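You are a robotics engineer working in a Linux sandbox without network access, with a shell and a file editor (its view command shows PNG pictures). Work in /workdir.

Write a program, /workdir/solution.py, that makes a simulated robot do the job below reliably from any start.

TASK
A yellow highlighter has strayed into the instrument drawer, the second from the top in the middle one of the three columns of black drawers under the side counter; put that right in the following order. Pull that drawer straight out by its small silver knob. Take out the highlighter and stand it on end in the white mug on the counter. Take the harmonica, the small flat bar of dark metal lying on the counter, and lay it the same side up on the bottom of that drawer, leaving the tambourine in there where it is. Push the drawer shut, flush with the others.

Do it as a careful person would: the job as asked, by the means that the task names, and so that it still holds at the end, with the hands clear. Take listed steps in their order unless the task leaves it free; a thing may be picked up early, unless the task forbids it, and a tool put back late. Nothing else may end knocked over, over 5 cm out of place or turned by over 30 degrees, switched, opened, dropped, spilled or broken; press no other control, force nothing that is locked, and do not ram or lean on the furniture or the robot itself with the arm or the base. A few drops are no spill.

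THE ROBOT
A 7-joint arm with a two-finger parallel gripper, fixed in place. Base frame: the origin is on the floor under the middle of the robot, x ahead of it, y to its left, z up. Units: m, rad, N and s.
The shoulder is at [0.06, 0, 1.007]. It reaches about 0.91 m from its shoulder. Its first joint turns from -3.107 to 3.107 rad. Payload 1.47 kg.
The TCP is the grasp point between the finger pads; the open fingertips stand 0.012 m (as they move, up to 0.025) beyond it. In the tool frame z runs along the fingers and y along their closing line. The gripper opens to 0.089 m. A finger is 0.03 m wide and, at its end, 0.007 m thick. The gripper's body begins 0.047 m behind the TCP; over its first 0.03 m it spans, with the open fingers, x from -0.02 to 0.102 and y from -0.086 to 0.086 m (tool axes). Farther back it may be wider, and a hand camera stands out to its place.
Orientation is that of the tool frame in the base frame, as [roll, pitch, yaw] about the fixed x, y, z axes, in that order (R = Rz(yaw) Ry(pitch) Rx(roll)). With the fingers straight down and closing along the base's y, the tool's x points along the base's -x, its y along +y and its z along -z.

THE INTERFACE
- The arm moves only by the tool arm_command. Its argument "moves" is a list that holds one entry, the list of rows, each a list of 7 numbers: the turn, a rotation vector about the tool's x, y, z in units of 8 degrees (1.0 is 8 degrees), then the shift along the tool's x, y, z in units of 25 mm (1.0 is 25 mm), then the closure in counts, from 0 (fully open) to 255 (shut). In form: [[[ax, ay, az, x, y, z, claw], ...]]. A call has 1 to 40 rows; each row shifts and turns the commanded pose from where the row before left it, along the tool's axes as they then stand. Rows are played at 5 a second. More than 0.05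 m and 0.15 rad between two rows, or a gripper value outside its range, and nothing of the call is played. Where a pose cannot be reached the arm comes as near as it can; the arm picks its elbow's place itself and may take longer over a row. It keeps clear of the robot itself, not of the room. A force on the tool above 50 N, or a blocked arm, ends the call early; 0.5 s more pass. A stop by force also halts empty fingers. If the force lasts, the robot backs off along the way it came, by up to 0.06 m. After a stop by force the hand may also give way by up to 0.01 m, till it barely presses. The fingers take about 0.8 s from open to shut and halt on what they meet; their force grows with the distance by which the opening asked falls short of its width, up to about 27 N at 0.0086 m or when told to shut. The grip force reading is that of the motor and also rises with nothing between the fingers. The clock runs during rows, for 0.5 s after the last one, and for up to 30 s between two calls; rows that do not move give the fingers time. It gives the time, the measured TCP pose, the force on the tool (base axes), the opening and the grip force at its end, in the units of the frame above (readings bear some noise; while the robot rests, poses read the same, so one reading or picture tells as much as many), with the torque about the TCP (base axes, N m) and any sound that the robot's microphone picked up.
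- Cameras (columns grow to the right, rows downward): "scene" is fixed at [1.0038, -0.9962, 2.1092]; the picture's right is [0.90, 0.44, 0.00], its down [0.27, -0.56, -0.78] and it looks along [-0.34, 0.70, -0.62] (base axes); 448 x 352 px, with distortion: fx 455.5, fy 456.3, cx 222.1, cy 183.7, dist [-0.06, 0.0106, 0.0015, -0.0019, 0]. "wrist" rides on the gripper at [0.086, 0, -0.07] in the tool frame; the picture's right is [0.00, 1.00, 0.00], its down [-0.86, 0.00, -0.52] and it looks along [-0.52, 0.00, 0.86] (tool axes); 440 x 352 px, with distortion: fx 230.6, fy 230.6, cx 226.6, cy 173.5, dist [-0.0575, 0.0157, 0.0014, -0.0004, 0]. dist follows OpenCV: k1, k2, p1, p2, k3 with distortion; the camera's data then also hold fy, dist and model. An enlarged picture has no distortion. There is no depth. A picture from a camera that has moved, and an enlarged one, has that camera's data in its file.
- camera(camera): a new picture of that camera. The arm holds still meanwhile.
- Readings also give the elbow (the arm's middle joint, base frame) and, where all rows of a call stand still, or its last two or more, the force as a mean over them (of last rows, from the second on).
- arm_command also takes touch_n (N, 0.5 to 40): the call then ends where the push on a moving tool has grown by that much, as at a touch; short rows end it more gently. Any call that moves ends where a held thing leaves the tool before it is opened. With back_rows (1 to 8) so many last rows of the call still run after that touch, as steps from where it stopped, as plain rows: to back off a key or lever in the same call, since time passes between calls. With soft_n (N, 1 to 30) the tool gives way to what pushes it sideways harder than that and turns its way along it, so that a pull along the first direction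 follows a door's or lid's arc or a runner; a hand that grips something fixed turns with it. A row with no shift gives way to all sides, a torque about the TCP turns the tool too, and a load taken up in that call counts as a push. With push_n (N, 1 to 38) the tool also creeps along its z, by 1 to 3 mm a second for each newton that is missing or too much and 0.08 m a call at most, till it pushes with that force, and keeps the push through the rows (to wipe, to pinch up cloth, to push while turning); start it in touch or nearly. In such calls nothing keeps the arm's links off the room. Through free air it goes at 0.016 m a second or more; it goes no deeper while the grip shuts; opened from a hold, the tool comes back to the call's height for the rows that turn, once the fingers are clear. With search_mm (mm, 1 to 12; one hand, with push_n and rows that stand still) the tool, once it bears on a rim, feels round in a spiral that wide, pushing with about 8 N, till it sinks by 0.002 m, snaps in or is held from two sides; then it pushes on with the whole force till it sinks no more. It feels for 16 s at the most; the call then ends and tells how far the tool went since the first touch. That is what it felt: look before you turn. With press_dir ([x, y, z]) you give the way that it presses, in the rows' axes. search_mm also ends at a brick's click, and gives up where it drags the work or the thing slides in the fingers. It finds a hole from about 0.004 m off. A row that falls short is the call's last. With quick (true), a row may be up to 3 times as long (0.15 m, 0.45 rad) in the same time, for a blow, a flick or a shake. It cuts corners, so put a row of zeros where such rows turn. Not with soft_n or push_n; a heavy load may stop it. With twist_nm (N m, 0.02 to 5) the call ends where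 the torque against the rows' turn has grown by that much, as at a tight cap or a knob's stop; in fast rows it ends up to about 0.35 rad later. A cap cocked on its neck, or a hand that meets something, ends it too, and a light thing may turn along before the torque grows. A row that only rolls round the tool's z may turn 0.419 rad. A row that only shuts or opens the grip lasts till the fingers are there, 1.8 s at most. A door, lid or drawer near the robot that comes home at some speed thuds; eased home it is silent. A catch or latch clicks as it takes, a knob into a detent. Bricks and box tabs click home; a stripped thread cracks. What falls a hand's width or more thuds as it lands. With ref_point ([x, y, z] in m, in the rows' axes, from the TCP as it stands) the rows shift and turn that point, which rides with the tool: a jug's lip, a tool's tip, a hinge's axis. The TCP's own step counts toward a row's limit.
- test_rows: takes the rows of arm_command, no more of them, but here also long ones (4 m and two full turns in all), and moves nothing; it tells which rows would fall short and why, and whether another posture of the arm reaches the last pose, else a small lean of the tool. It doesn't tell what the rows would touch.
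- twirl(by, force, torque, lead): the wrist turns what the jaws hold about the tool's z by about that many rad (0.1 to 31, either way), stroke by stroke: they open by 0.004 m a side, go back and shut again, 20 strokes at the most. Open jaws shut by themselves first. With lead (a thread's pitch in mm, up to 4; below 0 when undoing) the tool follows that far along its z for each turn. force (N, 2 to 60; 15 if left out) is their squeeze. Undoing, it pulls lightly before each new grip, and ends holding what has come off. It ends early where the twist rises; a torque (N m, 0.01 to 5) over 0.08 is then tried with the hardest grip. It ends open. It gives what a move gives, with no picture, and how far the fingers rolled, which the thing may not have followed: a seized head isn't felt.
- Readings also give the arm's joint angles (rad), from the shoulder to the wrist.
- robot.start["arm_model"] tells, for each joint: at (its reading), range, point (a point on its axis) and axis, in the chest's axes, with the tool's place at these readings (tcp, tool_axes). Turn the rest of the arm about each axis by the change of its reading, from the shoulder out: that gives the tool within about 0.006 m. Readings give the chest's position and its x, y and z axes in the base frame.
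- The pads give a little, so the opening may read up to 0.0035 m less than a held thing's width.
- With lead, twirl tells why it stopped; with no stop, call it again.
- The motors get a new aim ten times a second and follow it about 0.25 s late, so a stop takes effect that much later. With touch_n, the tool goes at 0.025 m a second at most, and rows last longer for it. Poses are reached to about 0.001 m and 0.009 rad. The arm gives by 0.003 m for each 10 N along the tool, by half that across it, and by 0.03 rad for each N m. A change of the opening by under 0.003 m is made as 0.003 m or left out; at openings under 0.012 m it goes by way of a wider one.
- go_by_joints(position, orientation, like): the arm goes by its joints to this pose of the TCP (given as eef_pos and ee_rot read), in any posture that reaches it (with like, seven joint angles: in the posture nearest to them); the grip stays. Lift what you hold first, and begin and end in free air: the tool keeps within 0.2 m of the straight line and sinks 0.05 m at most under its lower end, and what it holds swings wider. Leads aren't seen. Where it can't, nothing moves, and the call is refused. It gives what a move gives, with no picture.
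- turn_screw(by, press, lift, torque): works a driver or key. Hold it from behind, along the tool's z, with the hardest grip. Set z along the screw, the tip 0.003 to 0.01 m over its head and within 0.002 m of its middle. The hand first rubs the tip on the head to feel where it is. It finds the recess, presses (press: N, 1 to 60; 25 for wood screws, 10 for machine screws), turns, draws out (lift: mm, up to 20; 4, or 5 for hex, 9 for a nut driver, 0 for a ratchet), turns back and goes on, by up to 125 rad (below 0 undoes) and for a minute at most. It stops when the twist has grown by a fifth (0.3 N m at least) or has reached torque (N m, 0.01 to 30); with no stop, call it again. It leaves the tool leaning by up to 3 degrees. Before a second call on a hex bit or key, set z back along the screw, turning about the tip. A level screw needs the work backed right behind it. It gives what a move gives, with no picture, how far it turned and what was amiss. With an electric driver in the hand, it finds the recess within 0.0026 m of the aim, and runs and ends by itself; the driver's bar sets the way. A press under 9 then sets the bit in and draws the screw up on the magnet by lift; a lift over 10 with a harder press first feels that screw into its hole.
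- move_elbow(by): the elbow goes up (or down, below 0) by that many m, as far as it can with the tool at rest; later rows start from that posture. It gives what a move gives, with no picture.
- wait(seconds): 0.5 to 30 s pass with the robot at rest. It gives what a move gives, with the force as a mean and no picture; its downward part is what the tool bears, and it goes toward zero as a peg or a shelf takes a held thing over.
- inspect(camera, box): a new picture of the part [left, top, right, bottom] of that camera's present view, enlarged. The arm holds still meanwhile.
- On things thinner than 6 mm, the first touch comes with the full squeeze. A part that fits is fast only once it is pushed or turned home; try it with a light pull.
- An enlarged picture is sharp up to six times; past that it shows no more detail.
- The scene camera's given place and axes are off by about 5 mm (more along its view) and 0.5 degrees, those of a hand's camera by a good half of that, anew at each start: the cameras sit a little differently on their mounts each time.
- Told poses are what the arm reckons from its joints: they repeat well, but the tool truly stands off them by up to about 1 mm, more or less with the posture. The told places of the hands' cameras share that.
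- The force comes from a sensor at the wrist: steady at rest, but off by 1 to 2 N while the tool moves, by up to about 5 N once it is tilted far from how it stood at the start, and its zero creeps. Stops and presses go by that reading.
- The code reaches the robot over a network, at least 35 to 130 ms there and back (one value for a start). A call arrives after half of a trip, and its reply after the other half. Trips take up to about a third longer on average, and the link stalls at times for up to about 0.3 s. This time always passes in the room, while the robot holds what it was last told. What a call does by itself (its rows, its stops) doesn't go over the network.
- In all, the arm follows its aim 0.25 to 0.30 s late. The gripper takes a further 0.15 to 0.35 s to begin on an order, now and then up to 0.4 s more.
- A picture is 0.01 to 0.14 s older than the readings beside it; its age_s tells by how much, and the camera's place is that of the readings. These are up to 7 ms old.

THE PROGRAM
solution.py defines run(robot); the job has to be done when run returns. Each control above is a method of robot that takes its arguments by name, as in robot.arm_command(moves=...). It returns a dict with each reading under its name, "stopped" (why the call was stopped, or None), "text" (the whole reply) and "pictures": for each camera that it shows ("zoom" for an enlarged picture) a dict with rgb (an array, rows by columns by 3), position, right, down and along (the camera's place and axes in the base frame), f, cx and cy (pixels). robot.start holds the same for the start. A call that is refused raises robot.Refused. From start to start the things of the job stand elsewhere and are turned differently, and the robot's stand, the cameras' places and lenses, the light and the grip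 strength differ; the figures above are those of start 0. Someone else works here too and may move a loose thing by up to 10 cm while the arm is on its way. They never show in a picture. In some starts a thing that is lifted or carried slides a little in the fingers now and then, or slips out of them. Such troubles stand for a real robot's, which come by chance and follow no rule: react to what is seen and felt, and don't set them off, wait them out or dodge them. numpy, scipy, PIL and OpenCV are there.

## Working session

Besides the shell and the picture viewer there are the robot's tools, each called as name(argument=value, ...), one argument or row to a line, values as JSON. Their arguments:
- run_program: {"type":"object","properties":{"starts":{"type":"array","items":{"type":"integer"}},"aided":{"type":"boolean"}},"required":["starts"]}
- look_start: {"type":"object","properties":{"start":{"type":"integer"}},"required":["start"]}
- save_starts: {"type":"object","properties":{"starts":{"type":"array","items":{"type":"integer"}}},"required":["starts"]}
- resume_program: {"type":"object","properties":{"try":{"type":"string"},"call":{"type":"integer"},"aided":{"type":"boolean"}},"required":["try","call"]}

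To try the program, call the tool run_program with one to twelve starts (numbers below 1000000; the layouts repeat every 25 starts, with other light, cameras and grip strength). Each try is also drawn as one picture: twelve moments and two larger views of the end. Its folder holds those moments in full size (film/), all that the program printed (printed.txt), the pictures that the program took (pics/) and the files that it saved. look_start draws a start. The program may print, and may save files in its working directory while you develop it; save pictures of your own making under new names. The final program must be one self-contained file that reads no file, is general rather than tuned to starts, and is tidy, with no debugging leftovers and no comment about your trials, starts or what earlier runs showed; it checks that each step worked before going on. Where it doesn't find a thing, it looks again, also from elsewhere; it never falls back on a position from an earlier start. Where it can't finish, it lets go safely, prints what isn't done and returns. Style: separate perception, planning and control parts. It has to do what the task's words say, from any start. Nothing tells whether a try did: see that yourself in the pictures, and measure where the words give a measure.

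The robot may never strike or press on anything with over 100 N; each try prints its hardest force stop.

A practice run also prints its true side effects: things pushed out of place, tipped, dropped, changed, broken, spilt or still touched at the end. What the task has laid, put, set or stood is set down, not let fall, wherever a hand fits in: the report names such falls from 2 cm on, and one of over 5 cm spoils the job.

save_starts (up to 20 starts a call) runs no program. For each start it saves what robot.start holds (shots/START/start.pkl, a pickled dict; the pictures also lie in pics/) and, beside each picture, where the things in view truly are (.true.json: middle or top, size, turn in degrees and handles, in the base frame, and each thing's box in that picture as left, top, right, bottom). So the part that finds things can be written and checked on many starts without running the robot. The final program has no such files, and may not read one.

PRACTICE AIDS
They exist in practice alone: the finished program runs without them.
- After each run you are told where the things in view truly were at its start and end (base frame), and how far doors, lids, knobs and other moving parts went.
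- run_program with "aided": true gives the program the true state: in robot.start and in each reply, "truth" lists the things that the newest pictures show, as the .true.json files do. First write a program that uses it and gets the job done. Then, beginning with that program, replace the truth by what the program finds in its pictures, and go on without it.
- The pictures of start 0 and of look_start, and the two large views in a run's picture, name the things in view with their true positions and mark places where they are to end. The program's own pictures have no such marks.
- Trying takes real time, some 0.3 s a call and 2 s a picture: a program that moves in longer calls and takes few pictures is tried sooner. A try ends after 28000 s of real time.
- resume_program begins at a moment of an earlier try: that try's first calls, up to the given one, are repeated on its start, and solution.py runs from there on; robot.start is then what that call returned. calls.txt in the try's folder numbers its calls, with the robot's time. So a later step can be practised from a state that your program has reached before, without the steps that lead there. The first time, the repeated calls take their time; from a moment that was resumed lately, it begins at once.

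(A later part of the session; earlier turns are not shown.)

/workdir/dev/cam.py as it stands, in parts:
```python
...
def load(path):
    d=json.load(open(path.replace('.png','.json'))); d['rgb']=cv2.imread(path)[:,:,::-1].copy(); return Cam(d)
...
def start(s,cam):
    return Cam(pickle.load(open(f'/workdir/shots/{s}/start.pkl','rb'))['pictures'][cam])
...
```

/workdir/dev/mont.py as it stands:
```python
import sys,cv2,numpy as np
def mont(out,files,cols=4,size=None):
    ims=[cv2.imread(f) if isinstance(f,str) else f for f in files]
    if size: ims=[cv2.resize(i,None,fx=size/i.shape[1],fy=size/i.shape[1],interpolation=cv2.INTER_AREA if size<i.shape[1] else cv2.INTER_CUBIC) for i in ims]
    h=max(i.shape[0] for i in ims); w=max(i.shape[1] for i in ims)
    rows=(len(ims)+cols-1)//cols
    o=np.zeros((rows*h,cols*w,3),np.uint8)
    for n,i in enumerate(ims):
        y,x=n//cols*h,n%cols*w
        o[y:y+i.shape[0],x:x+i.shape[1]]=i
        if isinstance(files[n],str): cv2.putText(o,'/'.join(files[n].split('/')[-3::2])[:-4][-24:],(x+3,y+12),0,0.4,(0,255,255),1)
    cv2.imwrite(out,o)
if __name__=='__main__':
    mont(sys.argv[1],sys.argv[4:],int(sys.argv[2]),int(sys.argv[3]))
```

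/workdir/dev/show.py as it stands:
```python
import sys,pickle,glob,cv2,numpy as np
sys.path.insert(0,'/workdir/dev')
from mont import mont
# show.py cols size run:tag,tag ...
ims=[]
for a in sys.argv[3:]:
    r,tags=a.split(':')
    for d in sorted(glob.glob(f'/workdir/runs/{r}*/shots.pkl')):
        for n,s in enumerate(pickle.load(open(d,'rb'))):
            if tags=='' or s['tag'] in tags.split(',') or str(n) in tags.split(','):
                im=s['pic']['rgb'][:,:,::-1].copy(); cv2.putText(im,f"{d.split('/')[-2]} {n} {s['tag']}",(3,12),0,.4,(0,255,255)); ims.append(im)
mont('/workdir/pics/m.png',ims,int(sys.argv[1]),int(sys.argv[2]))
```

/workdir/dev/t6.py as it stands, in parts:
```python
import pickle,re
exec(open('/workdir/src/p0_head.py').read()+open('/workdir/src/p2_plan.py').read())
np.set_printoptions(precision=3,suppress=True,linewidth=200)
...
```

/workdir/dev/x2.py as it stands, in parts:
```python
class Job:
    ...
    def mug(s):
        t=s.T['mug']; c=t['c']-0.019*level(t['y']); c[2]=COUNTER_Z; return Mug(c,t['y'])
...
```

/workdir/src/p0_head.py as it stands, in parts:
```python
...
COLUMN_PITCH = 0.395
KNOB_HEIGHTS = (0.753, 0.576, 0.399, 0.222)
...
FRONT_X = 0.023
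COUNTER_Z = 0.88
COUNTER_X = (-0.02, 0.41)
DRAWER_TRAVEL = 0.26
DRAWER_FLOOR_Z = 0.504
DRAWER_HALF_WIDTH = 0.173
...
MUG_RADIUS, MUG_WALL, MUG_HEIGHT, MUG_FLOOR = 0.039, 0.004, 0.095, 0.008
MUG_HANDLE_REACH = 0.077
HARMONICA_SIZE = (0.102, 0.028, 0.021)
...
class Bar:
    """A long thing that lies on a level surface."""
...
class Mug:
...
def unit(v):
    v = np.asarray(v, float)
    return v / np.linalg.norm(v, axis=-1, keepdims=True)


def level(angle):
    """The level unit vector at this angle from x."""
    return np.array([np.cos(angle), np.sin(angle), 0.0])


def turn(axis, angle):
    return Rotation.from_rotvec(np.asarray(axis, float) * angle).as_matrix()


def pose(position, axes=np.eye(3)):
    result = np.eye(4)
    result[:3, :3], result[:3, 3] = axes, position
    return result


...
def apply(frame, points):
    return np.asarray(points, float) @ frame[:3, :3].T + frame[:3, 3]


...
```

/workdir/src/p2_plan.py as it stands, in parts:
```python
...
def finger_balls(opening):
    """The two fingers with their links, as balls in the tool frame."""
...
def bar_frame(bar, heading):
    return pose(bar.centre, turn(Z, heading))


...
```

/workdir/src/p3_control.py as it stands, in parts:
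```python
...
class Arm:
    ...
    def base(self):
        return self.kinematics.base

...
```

```bash
cd /workdir; cat > src/p1_perception.py <<'E'
# ======================================================================================
# Perception
# ======================================================================================

class View:
    """A picture with its camera, placed in the working frame."""

    def __init__(self, picture, base):
        self.rgb = np.asarray(picture["rgb"], np.float32)
        self.grey = self.rgb.mean(2)
        self.size = np.array(self.grey.shape[::-1])
        self.position = apply(base, picture["position"])
        self.axes = np.array([picture["right"], picture["down"], picture["along"]]) @ base[:3, :3].T
        self.focal = np.array([picture["f"], picture.get("fy", picture["f"])])
        self.middle = np.array([picture["cx"], picture["cy"]])
        self.distortion = np.array(picture.get("dist", np.zeros(5)), float)

    def distort(self, flat):
        k1, k2, p1, p2, k3 = self.distortion
        x, y = flat[..., 0], flat[..., 1]
        r2 = np.minimum(x * x + y * y, 2.0)
        gain = 1 + r2 * (k1 + r2 * (k2 + r2 * k3))
        return np.stack([x * gain + 2 * p1 * x * y + p2 * (r2 + 2 * x * x),
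                         y * gain + 2 * p2 * x * y + p1 * (r2 + 2 * y * y)], -1)

    def pixels(self, points):
        """Where points show in the picture; those behind the camera fall far outside it."""
        seen = (np.asarray(points, float) - self.position) @ self.axes.T
        flat = np.clip(seen[..., :2] / np.maximum(seen[..., 2:], 1e-4), -3, 3)
        return self.distort(flat) * self.focal + self.middle

    def rays(self, pixels):
        flat = target = (np.asarray(pixels, float) - self.middle) / self.focal
        for _ in range(10):
            flat = flat + target - self.distort(flat)
        return unit(flat @ self.axes[:2] + self.axes[2])

    def on_level(self, pixels, height):
        """The points at a given height that pixels show."""
        rays = self.rays(pixels)
        return self.position + rays * (height - self.position[2]) / rays[..., 2:]

    def holds(self, pixels, border=0):
        return ((pixels >= border) & (pixels <= self.size - 1 - border)).all(-1)

    def sample(self, layer, pixels):
        """The values of a layer of this picture at any pixels."""
        return ndimage.map_coordinates(layer, [pixels[..., 1], pixels[..., 0]], order=1, mode="nearest")


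# ---- The cabinet ---------------------------------------------------------------------

KNOBS = np.array([(0, y, z) for y in (-COLUMN_PITCH, 0, COLUMN_PITCH) for z in KNOB_HEIGHTS])


def specks(view):
    """The pixels of small bright spots on a black ground, which is how the knobs show."""
    smooth = ndimage.gaussian_filter(view.grey, 0.7)
    offsets = np.hypot(*np.mgrid[-8:9, -8:9])
    ring = (offsets > 5.5) & (offsets < 7)
    ground = ndimage.percentile_filter(smooth, 85, footprint=ring)
    rise = smooth - ground
    peaks = (smooth == ndimage.maximum_filter(smooth, 9)) & (ground < 0.25 * np.percentile(smooth, 97))
    found = np.argwhere(peaks & (rise > 8 + 0.4 * ground))
    found = found[np.argsort(-rise[tuple(found.T)] / (10 + ground[tuple(found.T)]))][:40]
    pixels = []
    for row, column in found:
        rows, columns = slice(max(row - 4, 0), row + 5), slice(max(column - 4, 0), column + 5)
        weights = np.clip(smooth[rows, columns] - ground[row, column] - 0.15 * rise[row, column], 0, 25)
        pixels.append(np.array(ndimage.center_of_mass(weights))[::-1] + (columns.start, rows.start))
    return np.reshape(pixels, (-1, 2))


def placed(points, frames):
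    """Points of the cabinet under each of several level frames (x, y, yaw)."""
    x, y, yaw = np.moveaxis(np.asarray(frames)[..., None], -2, 0)
    cos, sin = np.cos(yaw), np.sin(yaw)
    px, py, pz = points.T
    return np.stack([x + cos * px - sin * py, y + sin * px + cos * py, pz + 0 * x], -1)


def cabinet_guesses(views, spots, robot):
    """The frames (x, y, yaw) that put two of the spots on knobs of different columns."""
    feet = np.concatenate([view.on_level(pixels, height)[:, :2]
                           for view, pixels in zip(views, spots) for height in KNOB_HEIGHTS])
    feet = feet[np.linalg.norm(feet - robot, axis=1) < 1.5]
    guesses = []
    for right, left in itertools.permutations(feet, 2):
        span = np.linalg.norm(left - right)
        columns = round(span / COLUMN_PITCH)
        if columns in (1, 2) and abs(span - columns * COLUMN_PITCH) < 0.04:
            along = (left - right) / span
            inward = np.array([along[1], -along[0]])
            if inward @ (right - robot) > 0.2:
                for offset in (0,) if columns == 2 else (-0.5, 0.5):
                    middle = (left + right) / 2 + along * offset * COLUMN_PITCH
                    guesses.append((*middle, np.arctan2(inward[1], inward[0])))
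    return np.reshape(guesses, (-1, 3))


def find_cabinet(views, robot):
    """The cabinet's frame from the grid of its knobs, or None where the views leave doubt.

    It is sure only of a grid whose place in the row of columns is beyond doubt: knobs of both
    outer columns show, or the black fronts end where that grid says that they do.
    """
    spots = [specks(view) for view in views]
    guesses = cabinet_guesses(views, spots, robot[:2])
    if not len(guesses):
        return None
    seen = [(view, pixels) for view, pixels in zip(views, spots) if len(pixels)]

    def misses(frames):
        """For each view and knob, the angle from the knob to the nearest spot, as a vector."""
        result = []
        for view, pixels in seen:
            apart = (view.pixels(placed(KNOBS, frames))[..., None, :] - pixels) / view.focal
            nearest = np.linalg.norm(apart, axis=-1).argmin(-1)
            result.append(np.take_along_axis(apart, nearest[..., None, None], -2)[..., 0, :])
        return np.stack(result, -3)

    def hits(frames):
        return np.maximum(0, 1 - (misses(frames) ** 2).sum(-1) / 0.025 ** 2)

    def fit(frame):
        for _ in range(2):
            matched = hits(frame) > 0
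            frame = optimize.least_squares(lambda f: misses(f)[matched].ravel(), frame,
                                           loss="soft_l1", f_scale=0.006).x
        return frame

    def merit(frame):
        fronts = np.array([(FRONT_X, y, z) for y in np.linspace(-0.55, 0.55, 12) for z in (0.3, 0.4, 0.5)])
        pale = 0
        for view in views:
            pixels = view.pixels(placed(fronts, frame))
            pale += (view.holds(pixels) & (view.sample(view.grey, pixels) > 0.22 * np.percentile(view.grey, 97))).sum()
        return hits(frame).sum() - 0.25 * pale

    best = max((fit(guess) for guess in guesses[np.argsort(-hits(guesses).sum((1, 2)))[:12]]), key=merit)
    sideways = np.array([-np.sin(best[2]), np.cos(best[2]), 0]) * COLUMN_PITCH
    lead = merit(best) - max(merit(best + sideways), merit(best - sideways))
    print('   cab', (hits(best) > 0).reshape(-1, 3, 4).sum(2).tolist(), round(merit(best), 1), round(lead, 1), [len(s) for s in spots], end=' ')  #DEV
    if hits(best).sum() < 4 or lead < 1.5:
        return None
    return pose((*best[:2], 0), turn(Z, best[2]))


E
cat > dev/lib.py <<'E'
import sys,pickle,json,glob,time,os
import numpy as np, cv2
sys.path.insert(0,'/workdir/dev')
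from mont import mont
for f in sorted(glob.glob('/workdir/src/p[012]*.py')): exec(compile(open(f).read(),f,'exec'),globals())
np.set_printoptions(precision=1,suppress=True,linewidth=200)
def log(*a): print(*a)
def true_base_of(t):
    dr=t['centre second drawer']; k=np.array(dr['handles'][0]); a=-unit(dr['axis']); k=k+a*dr['now']
    return np.linalg.inv(pose([k[0],k[1],0],np.column_stack([a,np.cross(Z,a),Z])))
def start_of(n):
    s=pickle.load(open(f'/workdir/shots/{n}/start.pkl','rb'))
    t={x['name']:x for c in ['scene','wrist'] for x in json.load(open(f'/workdir/shots/{n}/pics/000_{c}.true.json'))['things']}
    return s,t
def runs(*pats):
    for p in pats:
        for f in sorted(glob.glob(f'/workdir/runs/{p}*/shots.pkl')):
            S=pickle.load(open(f,'rb')); T={}
            for s in S:
                B=s['base']; dy=np.arctan2(B[1,0],B[0,0]); s['seen']=set()
                for t in s['truth'] or []:
                    t=dict(t); s['seen'].add(t['name'])
                    if 'centre' in t: t['c']=apply(B,t['centre'])
                    if 'yaw' in t: t['y']=np.radians(t['yaw'])+dy
                    T[t['name']]=t
                s['T']=dict(T); s['view']=View(s['pic'],B)
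            if S: yield f.split('/')[-2],{s['tag']:s for s in S}
def tmug(s):
    t=s['T']['mug']; c=t['c']-0.019*level(t['y']); c[2]=COUNTER_Z; return Mug(c,t['y'])
def tharm(s):
    t=s['T']['harmonica']; c=t['c'].copy(); c[2]=(COUNTER_Z if c[2]>.8 else DRAWER_FLOOR_Z)+.0105; return Bar(c,t['y'],HARMONICA_SIZE)
def bgr(v): return v.rgb[:,:,::-1].astype(np.uint8).copy()
def ferr(F): return np.array([F[0,3]*1000,F[1,3]*1000,np.degrees(np.arctan2(F[1,0],F[0,0]))])
E
cat > dev/t12.py <<'E'
from lib import *
for n in sorted(map(int,os.listdir('/workdir/shots'))):
    s,t=start_of(n); B=true_base_of(t); t0=time.time()
    F=find_cabinet([View(s['pictures'][c],B) for c in ('scene','wrist')],B[:3,3])
    print(n,None if F is None else ferr(F),round(time.time()-t0,1))
for r,S in runs('009','011','012'):
    F=find_cabinet([S['front']['view']],S['front']['base'][:3,3]); print(r,None if F is None else ferr(F))
E
cd dev; python3 t12.py
```

```text
   cab [[1, 4, 3], [3, 4, 4]] 17.0 7.3 [22, 14] 0 [-3.  -3.4 -0.1] 0.3
   cab [[1, 4, 4], [3, 3, 3]] 15.6 6.8 [14, 10] 1 [-5.6  8.3 -0. ] 0.3
   cab [[1, 4, 4], [3, 4, 3]] 18.0 7.0 [14, 10] 2 [-2.4  0.3 -0.2] 0.3
   cab [[1, 4, 4], [3, 4, 4]] 19.5 7.7 [14, 12] 3 [-6.2 -0.5 -0.2] 0.3
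   cab [[0, 4, 4], [2, 3, 3]] 15.0 7.7 [9, 13] 4 [-0.8  6.4 -0.1] 0.3
   cab [[1, 4, 4], [4, 4, 2]] 14.7 6.2 [12, 11] 5 [-10.6  -3.   -0.5] 0.3
   cab [[3, 4, 4], [2, 3, 3]] 17.5 7.8 [19, 14] 6 [ 3.1 -0.7  0.2] 0.4
   cab [[2, 4, 4], [3, 3, 3]] 15.3 5.6 [23, 10] 7 [-7.2  2.8 -0.3] 0.3
   cab [[2, 4, 4], [3, 4, 3]] 17.2 7.3 [13, 12] 8 [-6.3  2.5  0. ] 0.3
   cab [[2, 4, 4], [2, 3, 3]] 16.8 7.3 [15, 13] 9 [ 1.2 -6.   0.2] 0.3
   cab [[1, 3, 4], [3, 4, 3]] 15.4 7.0 [10, 12] 10 [-9.8 -3.6  0.1] 0.3
   cab [[0, 4, 4], [2, 4, 4]] 17.1 7.7 [10, 13] 11 [-5.2 -1.3  0.1] 0.3
   cab [[1, 4, 4], [3, 4, 3]] 17.0 6.6 [16, 12] 12 [-10.4  -0.6  -0. ] 0.3
   cab [[0, 4, 4], [1, 0, 2]] 7.0 4.6 [10, 6] 13 [1.3 5.9 0.3] 0.3
   cab [[3, 4, 4], [3, 3, 0]] 16.2 5.2 [12, 8] 14 [-1.9 -2.8  0.1] 0.3
   cab [[0, 3, 4], [3, 3, 4]] 15.9 6.7 [9, 12] 25 [-0.2 -0.5 -0.4] 0.3
   cab [[0, 4, 4], [3, 3, 3]] 15.9 6.0 [10, 13] 26 [-8.   2.2 -0.2] 0.3
   cab [[1, 3, 4], [3, 2, 3]] 14.9 7.1 [14, 9] 27 [-1.5 -2.3  0. ] 0.3
   cab [[1, 4, 4], [3, 4, 3]] 14.8 6.3 [13, 12] 28 [-2.8 -5.4 -0.2] 0.3
   cab [[2, 4, 4], [3, 3, 3]] 16.3 7.3 [17, 15] 29 [ 0.1 -4.4 -0.3] 0.3
   cab [[1, 4, 4], [3, 4, 3]] 18.3 6.6 [13, 14] 30 [-7.7 -2.2  0.1] 0.3
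   cab [[2, 4, 4], [2, 3, 3]] 17.4 8.0 [14, 12] 31 [-4.3 -2.4  0. ] 0.3
   cab [[0, 1, 0], [3, 3, 3]] 8.6 2.7 [2, 10] 32 [-5.2 -3.5 -0.2] 0.2
   cab [[2, 4, 4], [3, 4, 3]] 16.3 6.2 [14, 14] 33 [ 3.2  5.3 -0.1] 0.3
   cab [[0, 4, 4], [1, 3, 3]] 13.2 6.0 [11, 12] 34 [-6.8  5.1  0. ] 0.3
   cab [[2, 4, 4], [3, 4, 4]] 18.9 8.2 [16, 12] 35 [-4.6  0.3  0.2] 0.3
   cab [[0, 0, 0], [4, 4, 4]] 8.4 4.2 [1, 14] 36 [-6.8 -8.6  0.1] 0.3
   cab [[2, 4, 4], [1, 0, 3]] 9.8 6.5 [20, 6] 37 [-3.  -1.2  0.3] 0.3
   cab [[0, 4, 4], [2, 0, 3]] 9.2 4.9 [11, 8] 38 [-4.   2.2 -0.1] 0.3
   cab [[3, 4, 4], [0, 0, 0]] 3.2 2.2 [12, 1] 39 [-4.8  3.8  0.4] 0.3
   cab [[4, 4, 4], [0, 0, 1]] 8.8 4.1 [21, 7] 54 [28.7  4.1  0.3] 0.3
   cab [[1, 4, 0], [1, 3, 3]] 10.0 3.0 [22, 7] 57 [-1.7 -3.2 -0.2] 0.3
   cab [[0, 2, 2], [3, 3, 4]] 12.9 6.5 [4, 14] 61 [-10.1  -5.3   0. ] 0.3
   cab [[3, 4, 4], [2, 0, 0]] 9.6 5.3 [16, 4] 64 [-1.2 11.4 -0. ] 0.3
   cab [[3, 4, 4], [0, 0, 0]] 2.0 2.0 [18, 4] 89 [ 1.7 -4.8 -0.2] 0.3
   cab [[3, 4, 4]] 10.1 3.0 [12] 009_start1 [-8.   2.5 -0.1]
   cab [[3, 4, 3]] 9.9 3.0 [10] 011_start0 [-2.6 -1.5 -0. ]
   cab [[3, 4, 4]] 10.7 3.0 [14] 011_start2 [-3.3 -0.2 -0.2]
   cab [[3, 4, 4]] 10.8 3.0 [11] 011_start3 [-3.9 -0.4 -0.3]
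   cab [[3, 3, 3]] 8.6 2.8 [13] 011_start34 [-7.1 -2.3  0.3]
   cab [[3, 3, 3]] 8.5 2.8 [17] 011_start35 [-5.2 -0.9  0.1]
   cab [[3, 4, 4]] 10.6 3.2 [15] 011_start36 [-4.5 -6.  -0.1]
   cab [[3, 4, 3]] 9.7 2.8 [12] 011_start5 [-7.8 -5.4 -0.2]
   cab [[3, 4, 3]] 9.0 2.6 [15] 011_start6 [-7.4  0.7  0.5]
   cab [[3, 4, 4]] 10.8 3.0 [12] 011_start8 [-6.3 -3.1 -0.1]
   cab [[3, 3, 3]] 8.6 2.8 [11] 012_start34 [-6.9 -3.   0.3]
   cab [[3, 4, 3]] 9.4 2.7 [12] 012_start37 [-7.5  2.4  0.2]
   cab [[3, 4, 3]] 9.8 2.9 [11] 012_start38 [-3.9 -0.9 -0.1]
   cab [[3, 3, 3]] 8.8 2.9 [9] 012_start39 [-4.7 -4.1  0.1]
```

```bash
cd /workdir; python3 dev/show.py 5 320 011_start0:survey1,survey2,s1mug,s1harm,harm_pre 011_start36:survey1,survey2,s1mug,s1harm,harm_pre 012_start38:survey1,survey2,s1mug,s1harm,harm_pre 011_start6:survey1,survey2,s1mug,s1harm,harm_pre
```

```text
(no output)
```

View /workdir/pics/m.png

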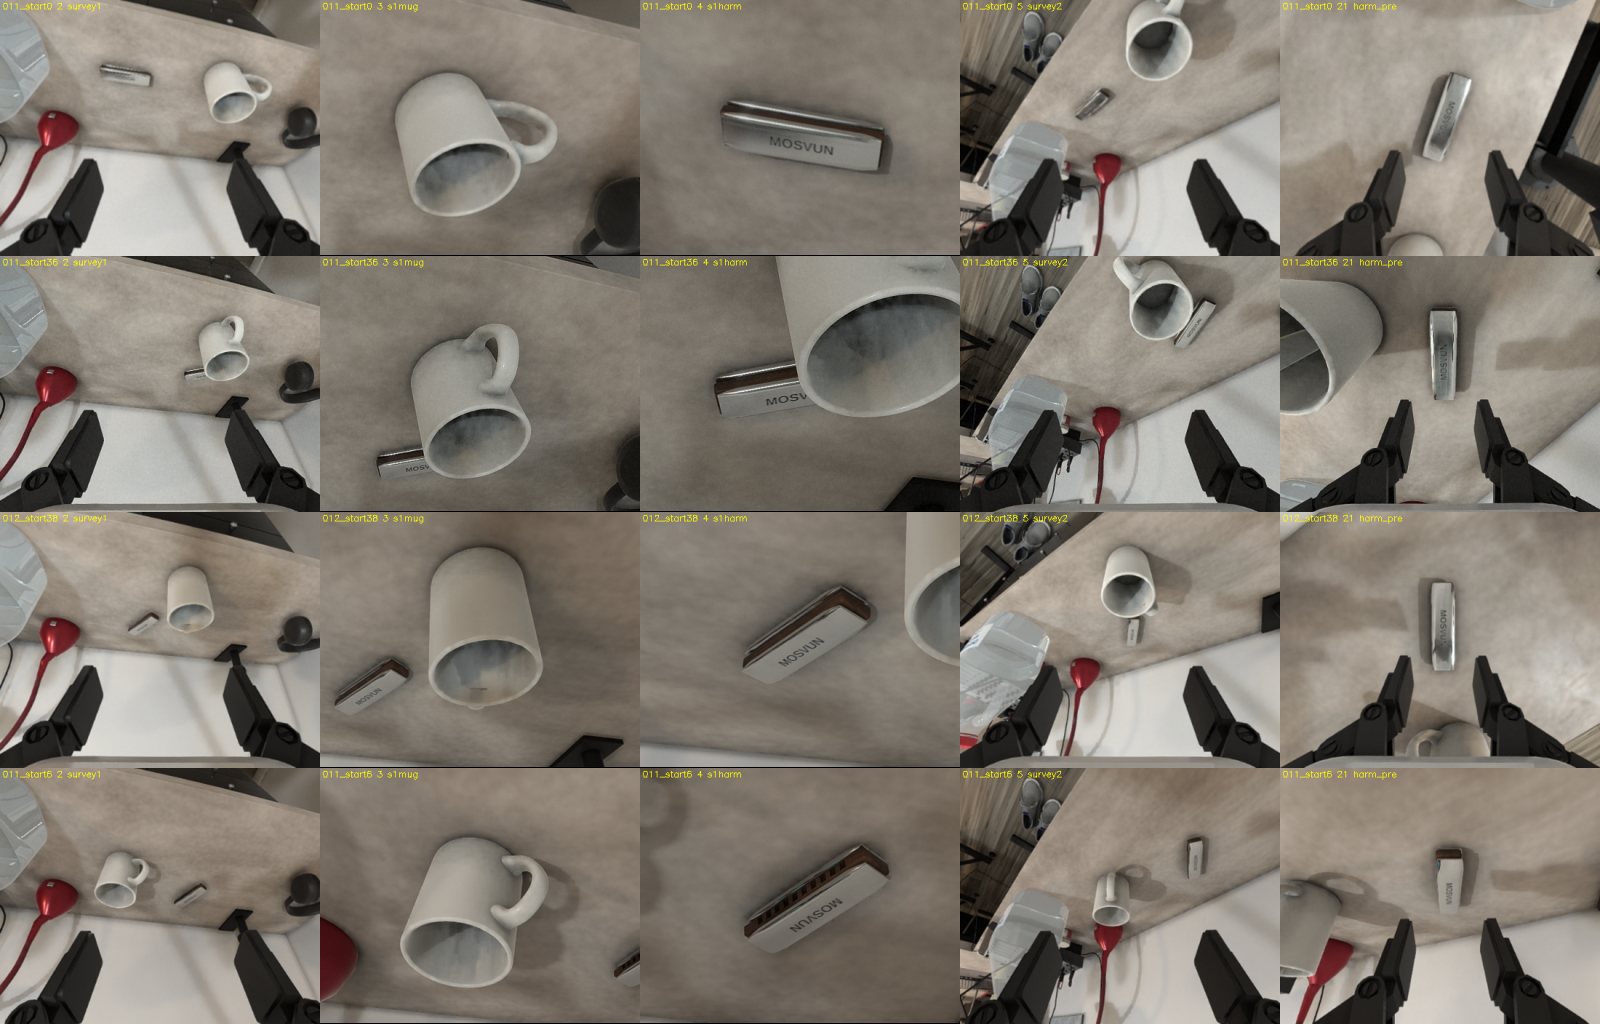

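```bash
cd /workdir; python3 dev/show.py 5 320 011_start0:drawer,hl_pre,hl_lift,mug_look,mug_in 011_start36:drawer,hl_pre,hl_lift,mug_look,mug_after 012_start38:knob,knob_out,harm_lift,lay_pre,lay_after 011_start36:knob2,knob_end,harm_lift,lay_pre,lay_after
```

```text
(no output)
```

View /workdir/pics/m.png

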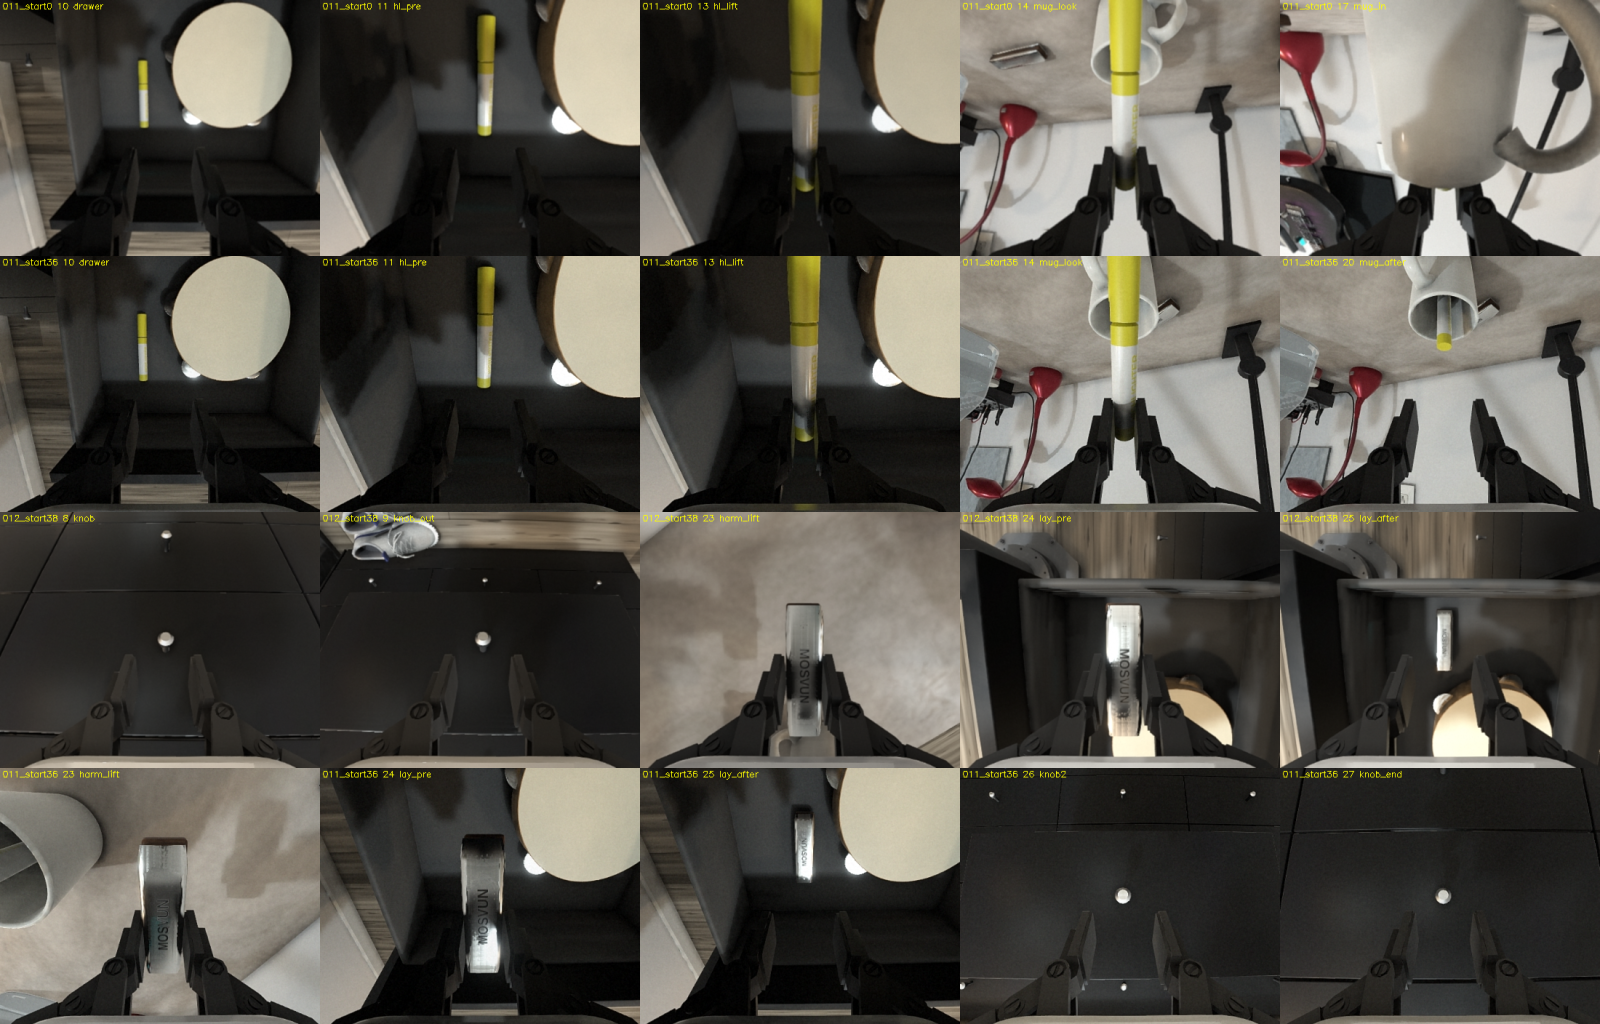

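```bash
cd /workdir; python3 - <<'E'
s=open('src/p1_perception.py').read()
s=s.replace('''        self.distortion = np.array(picture.get("dist", np.zeros(5)), float)
''','''        self.distortion = np.array(picture.get("dist", np.zeros(5)), float)
        self.free = np.ones(self.grey.shape, np.uint8)  # 0 where something known is in the way
        self.edge_maps = {}
''')
s=s.replace('''

# ---- The cabinet ---''','''
    def pixel_size(self, point):
        """The length that one pixel spans at a point."""
        return np.linalg.norm(point - self.position) / self.focal[0]

    def hide(self, points):
        """Leaves out of account what lies behind a convex thing with these points."""
        pixels = self.pixels(points)
        hull = cv2.convexHull(pixels.round().astype(np.int32))
        cv2.fillConvexPoly(self.free, hull, 0)

    def hide_balls(self, balls):
        corners = unit(np.array(list(itertools.product((-1, 0, 1), repeat=3)), float) + 1e-9)
        for ball in balls:
            if (ball[:3] - self.position) @ self.axes[2] > 1.5 * ball[3]:
                self.hide(ball[:3] + corners * ball[3])

    def edges(self, blur, slack):
        """For each of 12 directions across an edge, how plainly (0 to 1) one runs within slack pixels."""
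        if (blur, slack) not in self.edge_maps:
            tones = cv2.GaussianBlur(np.log(self.rgb + 40), (0, 0), blur) * (2.5 * blur)
            down, right = np.gradient(tones, axis=(0, 1))
            xx, xy, yy = (right * right).mean(2), (right * down).mean(2), (down * down).mean(2)
            disc = cv2.getStructuringElement(cv2.MORPH_ELLIPSE, (2 * slack + 1,) * 2)
            layers = []
            for angle in np.arange(12) * np.pi / 12:
                aligned = (xx - yy) * float(np.cos(2 * angle)) + 2 * xy * float(np.sin(2 * angle))
                step = np.sqrt(np.maximum(0, aligned - 0.5 * (xx + yy)) * 2)
                layers.append(cv2.dilate(step / (step + 0.08), disc))
            self.edge_maps[blur, slack] = np.array(layers)
        return self.edge_maps[blur, slack]

    def edge_support(self, points, tangents, blur, slack=0):
        """How plainly an edge shows along each piece of a line, and whether that piece is in sight."""
        pixels = self.pixels(points)
        run = self.pixels(points + 0.001 * tangents) - pixels
        direction = np.round(np.arctan2(run[..., 0], -run[..., 1]) * 12 / np.pi).astype(int) % 12
        column, row = np.moveaxis(np.clip(pixels, 0, self.size - 1.001), -1, 0)
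        left, top = column.astype(int), row.astype(int)
        layers, u, v = self.edges(blur, slack), column - left, row - top
        support = ((1 - v) * ((1 - u) * layers[direction, top, left] + u * layers[direction, top, left + 1])
                   + v * ((1 - u) * layers[direction, top + 1, left] + u * layers[direction, top + 1, left + 1]))
        return support, self.holds(pixels, 1) & (self.free[top, left] > 0)


def edge_score(view, outline, tolerance):
    """How well outlines lie on edges: 0 for none or out of sight, below 0 for plainly not there.

    An outline is (points, tangents, weights); the tolerance is in metres.
    """
    points, tangents, weights = outline
    pixel = view.pixel_size(points.reshape(-1, 3).mean(0))
    blur = float(np.clip(np.round(2 * 0.0008 / pixel) / 2, 1, 3))
    support, in_sight = view.edge_support(points, tangents, blur, int(min(tolerance / pixel, 12)))
    return (weights * in_sight * (support - 0.3)).sum(-1) / np.maximum(weights, 0).sum(-1)


def best_fit(score, seeds, steps):
    """The parameters with the highest score(parameters, tolerance), and that score.

    The seeds lie about the steps apart; the first of these is a length. The best distinct seeds
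    each climb on ever finer steps.
    """
    seeds, steps = np.asarray(seeds, float), np.asarray(steps, float)
    scores = np.concatenate([score(part, 0.6 * steps[0])
                             for part in np.array_split(seeds, 1 + len(seeds) // 3000)])
    climbers = []
    for seed in seeds[np.argsort(-scores)[:600]]:
        if len(climbers) < 16 and all((np.abs(seed - other) > 1.1 * steps).any() for other in climbers):
            climbers.append(seed)
    climbers = np.array(climbers)
    moves = np.array(list(itertools.product((0, -1, 1), repeat=len(steps))))
    for fineness in (1, 0.5, 0.5, 0.25, 0.25, 0.25, 0.12, 0.12, 0.12, 0.06, 0.06, 0.06):
        trials = climbers[:, None] + moves * steps * fineness
        scores = score(trials.reshape(-1, len(steps)), 0.5 * fineness * steps[0]).reshape(len(trials), -1)
        climbers = trials[np.arange(len(trials)), scores.argmax(1)]
    scores = score(climbers, 0)
    best_fit.rival = max([sc for c, sc in zip(climbers, scores) if np.linalg.norm((c - climbers[scores.argmax()])[:2]) > 0.03] + [-1])  #DEV
    return climbers[scores.argmax()], scores.max()


def grid(*axes):
    return np.stack(np.meshgrid(*axes, indexing="ij"), -1).reshape(-1, len(axes))


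def spots_in(area, step):
    """Places that cover an area, given as two opposite corners."""
    return [np.arange(low, high + step / 2, step) for low, high in zip(*area)]


# ---- The mug -------------------------------------------------------------------------

def mug_outline(view, feet):
    """The rim's two edges, the sides and the near edge of the base, for mugs at these places."""
    feet = np.column_stack([feet, np.full(len(feet), COUNTER_Z)])[:, None]
    toward = view.position - feet
    bearing = np.arctan2(toward[..., 1], toward[..., 0])
    flank = np.arccos(np.minimum(1, MUG_RADIUS / np.linalg.norm(toward[..., :2], axis=-1)))
    circle, rise = np.arange(20) * np.pi / 10, np.linspace(0.015, 0.08, 6)
    parts = [(bearing + circle, MUG_RADIUS, MUG_HEIGHT - 0.0015, False),
             (bearing + circle, MUG_RADIUS - MUG_WALL, MUG_HEIGHT - 0.0015, False),
             (bearing + flank * np.linspace(-0.8, 0.8, 7), MUG_RADIUS - 0.001, 0.002, False),
             (bearing + flank + 0 * rise, MUG_RADIUS, rise, True),
             (bearing - flank + 0 * rise, MUG_RADIUS, rise, True)]
    points, tangents = [], []
    for angles, radius, height, upright in parts:
        outward = np.stack([np.cos(angles), np.sin(angles), 0 * angles], -1)
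        points.append(feet + outward * radius + np.multiply.outer(height, Z))
        tangents.append(Z + 0 * outward if upright else np.cross(Z, outward))
    points, tangents = np.concatenate(points, 1), np.concatenate(tangents, 1)
    return points, tangents, np.ones(points.shape[:2])


def handle_outline(view, foot, yaws):
    """The two edges of the handle's bow as the camera sees them, less what the mug's body hides."""
    bow = np.linspace(-1.25, 1.25, 12)[:, None]
    outward = np.column_stack([np.cos(yaws), np.sin(yaws), 0 * yaws])[:, None]
    middle = foot + outward * (MUG_RADIUS + 0.033 * np.cos(bow)) + Z * (0.05 + 0.03 * np.sin(bow))
    tangents = unit(-outward * 0.033 * np.sin(bow) + Z * 0.03 * np.cos(bow))
    across = 0.0055 * unit(np.cross(tangents, middle - view.position))
    points = np.concatenate([middle + across, middle - across], 1)
    sight = points[..., None, :] + unit(view.position - points)[..., None, :] * np.arange(0.01, 0.15, 0.01)[:, None]
    inside = ((np.linalg.norm((sight - foot)[..., :2], axis=-1) < MUG_RADIUS)
              & (sight[..., 2] < COUNTER_Z + MUG_HEIGHT))
    return points, np.concatenate([tangents, tangents], 1), np.where(inside.any(-1), 1e-6, 1.0)


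def find_mug(views, area):
    """The mug whose middle lies in an area of the counter, and how plainly it shows."""
    def score(feet, tolerance):
        return sum(edge_score(view, mug_outline(view, feet), tolerance) for view in views)

    foot, plainness = best_fit(score, grid(*spots_in(area, 0.007)), (0.007, 0.007))
    foot, yaws = np.append(foot, COUNTER_Z), np.radians(np.arange(0, 360, 4))
    handles = 0
    for view in views:
        outline = handle_outline(view, foot, yaws)
        handles = handles + edge_score(view, outline, 0.001) * outline[2].mean(1)
    return Mug(foot, yaws[np.argmax(handles)]), plainness / len(views)


def mug_hull(mug):
    """Two convex sets of points: the mug's body and its handle."""
    rim = np.array([level(angle) for angle in np.arange(16) * np.pi / 8]) * (MUG_RADIUS + 0.004)
    outward, side = level(mug.handle_yaw), level(mug.handle_yaw + np.pi / 2)
    handle = [outward * reach + side * half + Z * height for half in (-0.01, 0.01) for reach, height in
              ((MUG_RADIUS, 0.01), (MUG_RADIUS, 0.09), (MUG_HANDLE_REACH, 0.03), (MUG_HANDLE_REACH, 0.075))]
    return mug.foot + np.vstack([rim, rim + Z * (MUG_HEIGHT + 0.002)]), mug.foot + np.array(handle)


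# ---- The harmonica -------------------------------------------------------------------

def box_outline(view, frames, size):
    """The edges of a box's top and of the sides that face the camera, for each of its frames.

    A frame of points farther out counts against it: round a true box the ground is plain.
    """
    half = np.asarray(size) / 2
    eye = np.einsum("nab,na->nb", frames[:, :3, :3], view.position - frames[:, :3, 3])
    points, tangents, weights = [], [], []
    for axis, sign in itertools.product((0, 1), (-1, 1)):
        normal, tangent = sign * np.eye(3)[axis], np.eye(3)[1 - axis]
        count, weight = ((4, 1.5), (9, 1.0))[axis]
        line = normal * half + np.outer(np.linspace(-0.8, 0.8, count), tangent * half)
        facing = (eye @ normal > half[axis])[:, None] * np.ones(count)
        for offset, part in ((Z * (half[2] - 0.002), weight + 0 * facing),
                             (-Z * (half[2] - 0.002), 0.7 * weight * facing),
                             (normal * 0.01 + Z * half[2], -0.5 * weight * (1 - facing)),
                             (normal * 0.01 - Z * half[2], -0.5 * weight * facing)):
            points.append(line + offset)
            tangents.append(np.tile(tangent, (count, 1)))
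            weights.append(part)
    rotations = frames[:, :3, :3].transpose(0, 2, 1)
    return (np.vstack(points) @ rotations + frames[:, None, :3, 3], np.vstack(tangents) @ rotations,
            np.hstack(weights))


def lying_frames(places, height):
    """The frames of things that lie level at these (x, y, yaw)."""
    frames = np.tile(np.eye(4), (len(places), 1, 1))
    frames[:, :3, :3] = Rotation.from_rotvec(np.outer(places[:, 2], Z)).as_matrix()
    frames[:, :2, 3], frames[:, 2, 3] = places[:, :2], height
    return frames


def find_harmonica(views, area, ground):
    """The harmonica whose middle lies in an area at the ground's height, and how plainly it shows."""
    height = ground + HARMONICA_SIZE[2] / 2

    def score(places, tolerance):
        frames = lying_frames(places, height)
        return sum(edge_score(view, box_outline(view, frames, HARMONICA_SIZE), tolerance) for view in views)

    seeds = grid(*spots_in(area, 0.008), np.arange(16) * np.pi / 16)
    (x, y, yaw), plainness = best_fit(score, seeds, (0.008, 0.008, np.pi / 16))
    return Bar(np.array([x, y, height]), yaw, HARMONICA_SIZE), plainness / len(views)


# ---- The cabinet ---''')
s=s.replace('''        fronts = np.array([(FRONT_X, y, z) for y in np.linspace(-0.55, 0.55, 12) for z in (0.3, 0.4, 0.5)])
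        pale = 0
''','''        unseen = hits(frame).reshape(len(seen), 3, -1).sum((0, 2)) < 1.5
        fronts = grid([FRONT_X], np.linspace(-0.55, 0.55, 12), (0.3, 0.4, 0.5))[np.repeat(unseen, 12)]
        pale = 0
''')
s=s.replace("KNOBS = np.array([(0, y, z) for y","KNOBS = np.array([(-0.005, y, z) for y")
open('src/p1_perception.py','w').write(s)
h=open('src/p0_head.py').read()
h=h.replace("COUNTER_X = (-0.02, 0.41)\n","COUNTER_X = (-0.02, 0.41)\nFREE_COUNTER = ((-0.01, 0.04), (0.37, 0.54))  # corners of the stretch between jug and headphones\n")
open('src/p0_head.py','w').write(h)
E
cat >> dev/lib.py <<'E'
def prep(s):
    v=View(s['pic'],s['base']); b=finger_balls(s['reading']['width'])
    if 'scene' not in s['tag']: v.hide_balls(np.column_stack([apply(s['tool'],b[:,:3]),b[:,3]+.002]))
    return v
def dang(a,b,per=360): return (np.degrees(a-b)+per/2)%per-per/2
def draw(v,outline,im=None,col=(0,255,0)):
    im=bgr(v) if im is None else im
    for p,w in zip(v.pixels(outline[0][0]),outline[2][0]):
        if abs(w)>.01 and v.holds(p): im[int(round(p[1])),int(round(p[0]))]=col if w>0 else (0,0,255)
    return im
E
cat > dev/t13.py <<'E'
from lib import *
for r,S in runs('009','011','012'):
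    if 'survey1' not in S: continue
    out=r[4:].ljust(8); m0=tmug(S['survey2']); h0=tharm(S['survey2']); t0=time.time()
    for tags in (['survey1'],['survey2']):
        V=[prep(S[t]) for t in tags]
        m,p=find_mug(V,FREE_COUNTER); out+=f" | M{(m.foot-m0.foot)[:2]*1000} {dang(m.handle_yaw,m0.handle_yaw):.0f} {p:.2f}/{best_fit.rival:.2f}"
        for v in V:
            for hull in mug_hull(m): v.hide(hull)
        h,p=find_harmonica(V,FREE_COUNTER,COUNTER_Z); out+=f" H{(h.centre-h0.centre)[:2]*1000} {dang(h.yaw,h0.yaw,180):.0f} {p:.2f}/{best_fit.rival:.2f}"
    print(out,round(time.time()-t0,1))
E
cd dev; python3 t13.py
```

```text
start1   | M[1.  2.3] -4 0.28/0.01 H[-2.2  4.4] 1 0.31/0.23 | M[2.  1.9] 0 0.23/0.02 H[-1.1  4.9] 4 0.45/0.21 4.1
start0   | M[2.6 1.7] 1 0.30/0.02 H[-1.5  5.1] 1 0.28/0.24 | M[1.3 0. ] 1 0.25/-0.00 H[ 5.5 -1.4] -2 0.27/0.21 3.6
start2   | M[2.  1.7] -3 0.23/0.02 H[2.7 5.3] -1 0.29/0.24 | M[-0.6 -0. ] 1 0.30/-0.00 H[-1.7 -0.7] -1 0.30/0.18 3.2
start3   | M[3.2 1. ] 33 0.25/0.03 H[0.6 0.7] 1 0.30/0.23 | M[ 3.2 -0.8] -75 0.22/0.02 H[  91.6 -308.2] -60 0.22/0.21 3.1
start34  | M[-4.1 -3.4] 1 0.37/0.01 H[121.6 336.4] 4 0.22/0.22 | M[-4.1  0.5] 5 0.34/0.03 H[-11.4  10.9] 0 0.20/0.19 4.0
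start35  | M[-2.2 -1.5] 3 0.31/0.02 H[-3.1 -2.3] 0 0.29/0.24 | M[-2.2  0.2] 3 0.30/0.01 H[-3.7 -3.4] 1 0.37/0.21 3.5
start36  | M[-0.5 -1.9] 0 0.31/0.01 H[116.5 123. ] 61 0.22/0.12 | M[-2.6 -1.1] 0 0.36/0.02 H[-6.  1.] -1 0.24/0.19 3.5
start5   | M[-1.6 -4.3] -1 0.28/0.01 H[-0.4 -7.5] -2 0.31/0.22 | M[-6.  -1.7] -1 0.28/0.00 H[-5.4 -3.5] -4 0.31/0.09 3.4
start6   | M[2.3 3.4] -1 0.21/0.02 H[0.6 5.7] -1 0.34/0.25 | M[3.1 1.3] -1 0.22/0.00 H[2.1 8.2] 2 0.33/0.16 3.6
start8   | M[-1.6 -3.6] 0 0.30/0.02 H[-2.  -3.5] -1 0.28/0.22 | M[-1.7 -4. ] 96 0.21/0.01 H[-1.1  1.5] 1 0.33/0.16 3.4
start34  | M[-4.3 -2.9] 1 0.36/0.02 H[122.1 340.9] 6 0.23/0.14 | M[-4.1  0.9] 5 0.34/0.01 H[-6.3  4.4] 1 0.20/0.18 3.5
start37  | M[-3.9  1.3] -2 0.24/0.02 H[-7.5  9.5] -4 0.27/0.20 | M[0.4 1.7] -2 0.31/0.03 H[5.  9.6] 1 0.29/0.20 3.6
start38  | M[ 1.  -0.6] -13 0.29/-0.01 H[-4.6 -2.3] 0 0.28/0.28 | M[-2.  -0.6] -25 0.38/0.01 H[ 85.8 296.8] 33 0.20/0.19 3.3
start39  | M[ 1.7 -1.2] -103 0.33/0.01 H[-11.5  -3. ] -2 0.24/0.20 | M[-2.9 -2.4] -3 0.28/-0.00 H[-1.  4.] 3 0.20/0.15 3.4
```

```bash
cd /workdir/dev; cat > t14.py <<'E'
from lib import *
ims=[]
for r,S in runs('009','011_start2','011_start3','011_start5','012_start37','012_start39'):
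    for tag in ('s1harm','s2harm'):
        if len(ims)>=12: break
        s=S[tag]; v=prep(s); h=tharm(s); m=tmug(s)
        F=bar_frame(h,h.yaw); C=apply(F,grid((-.051,.051),(-.014,.014),(-.0105,.0105))); P=v.pixels(C)
        im=cv2.convertScaleAbs(bgr(v),alpha=1.4)
        for p in P: cv2.circle(im,tuple(p.round().astype(int)),1,(0,255,0),-1)
        c=P.mean(0).astype(int); im=cv2.getRectSubPix(im,(300,230),tuple(map(float,c))); ims.append(im)
mont('/workdir/pics/m.png',ims,4,400); print(v.size)
E
python3 t14.py
```

```text
[440 351]
```

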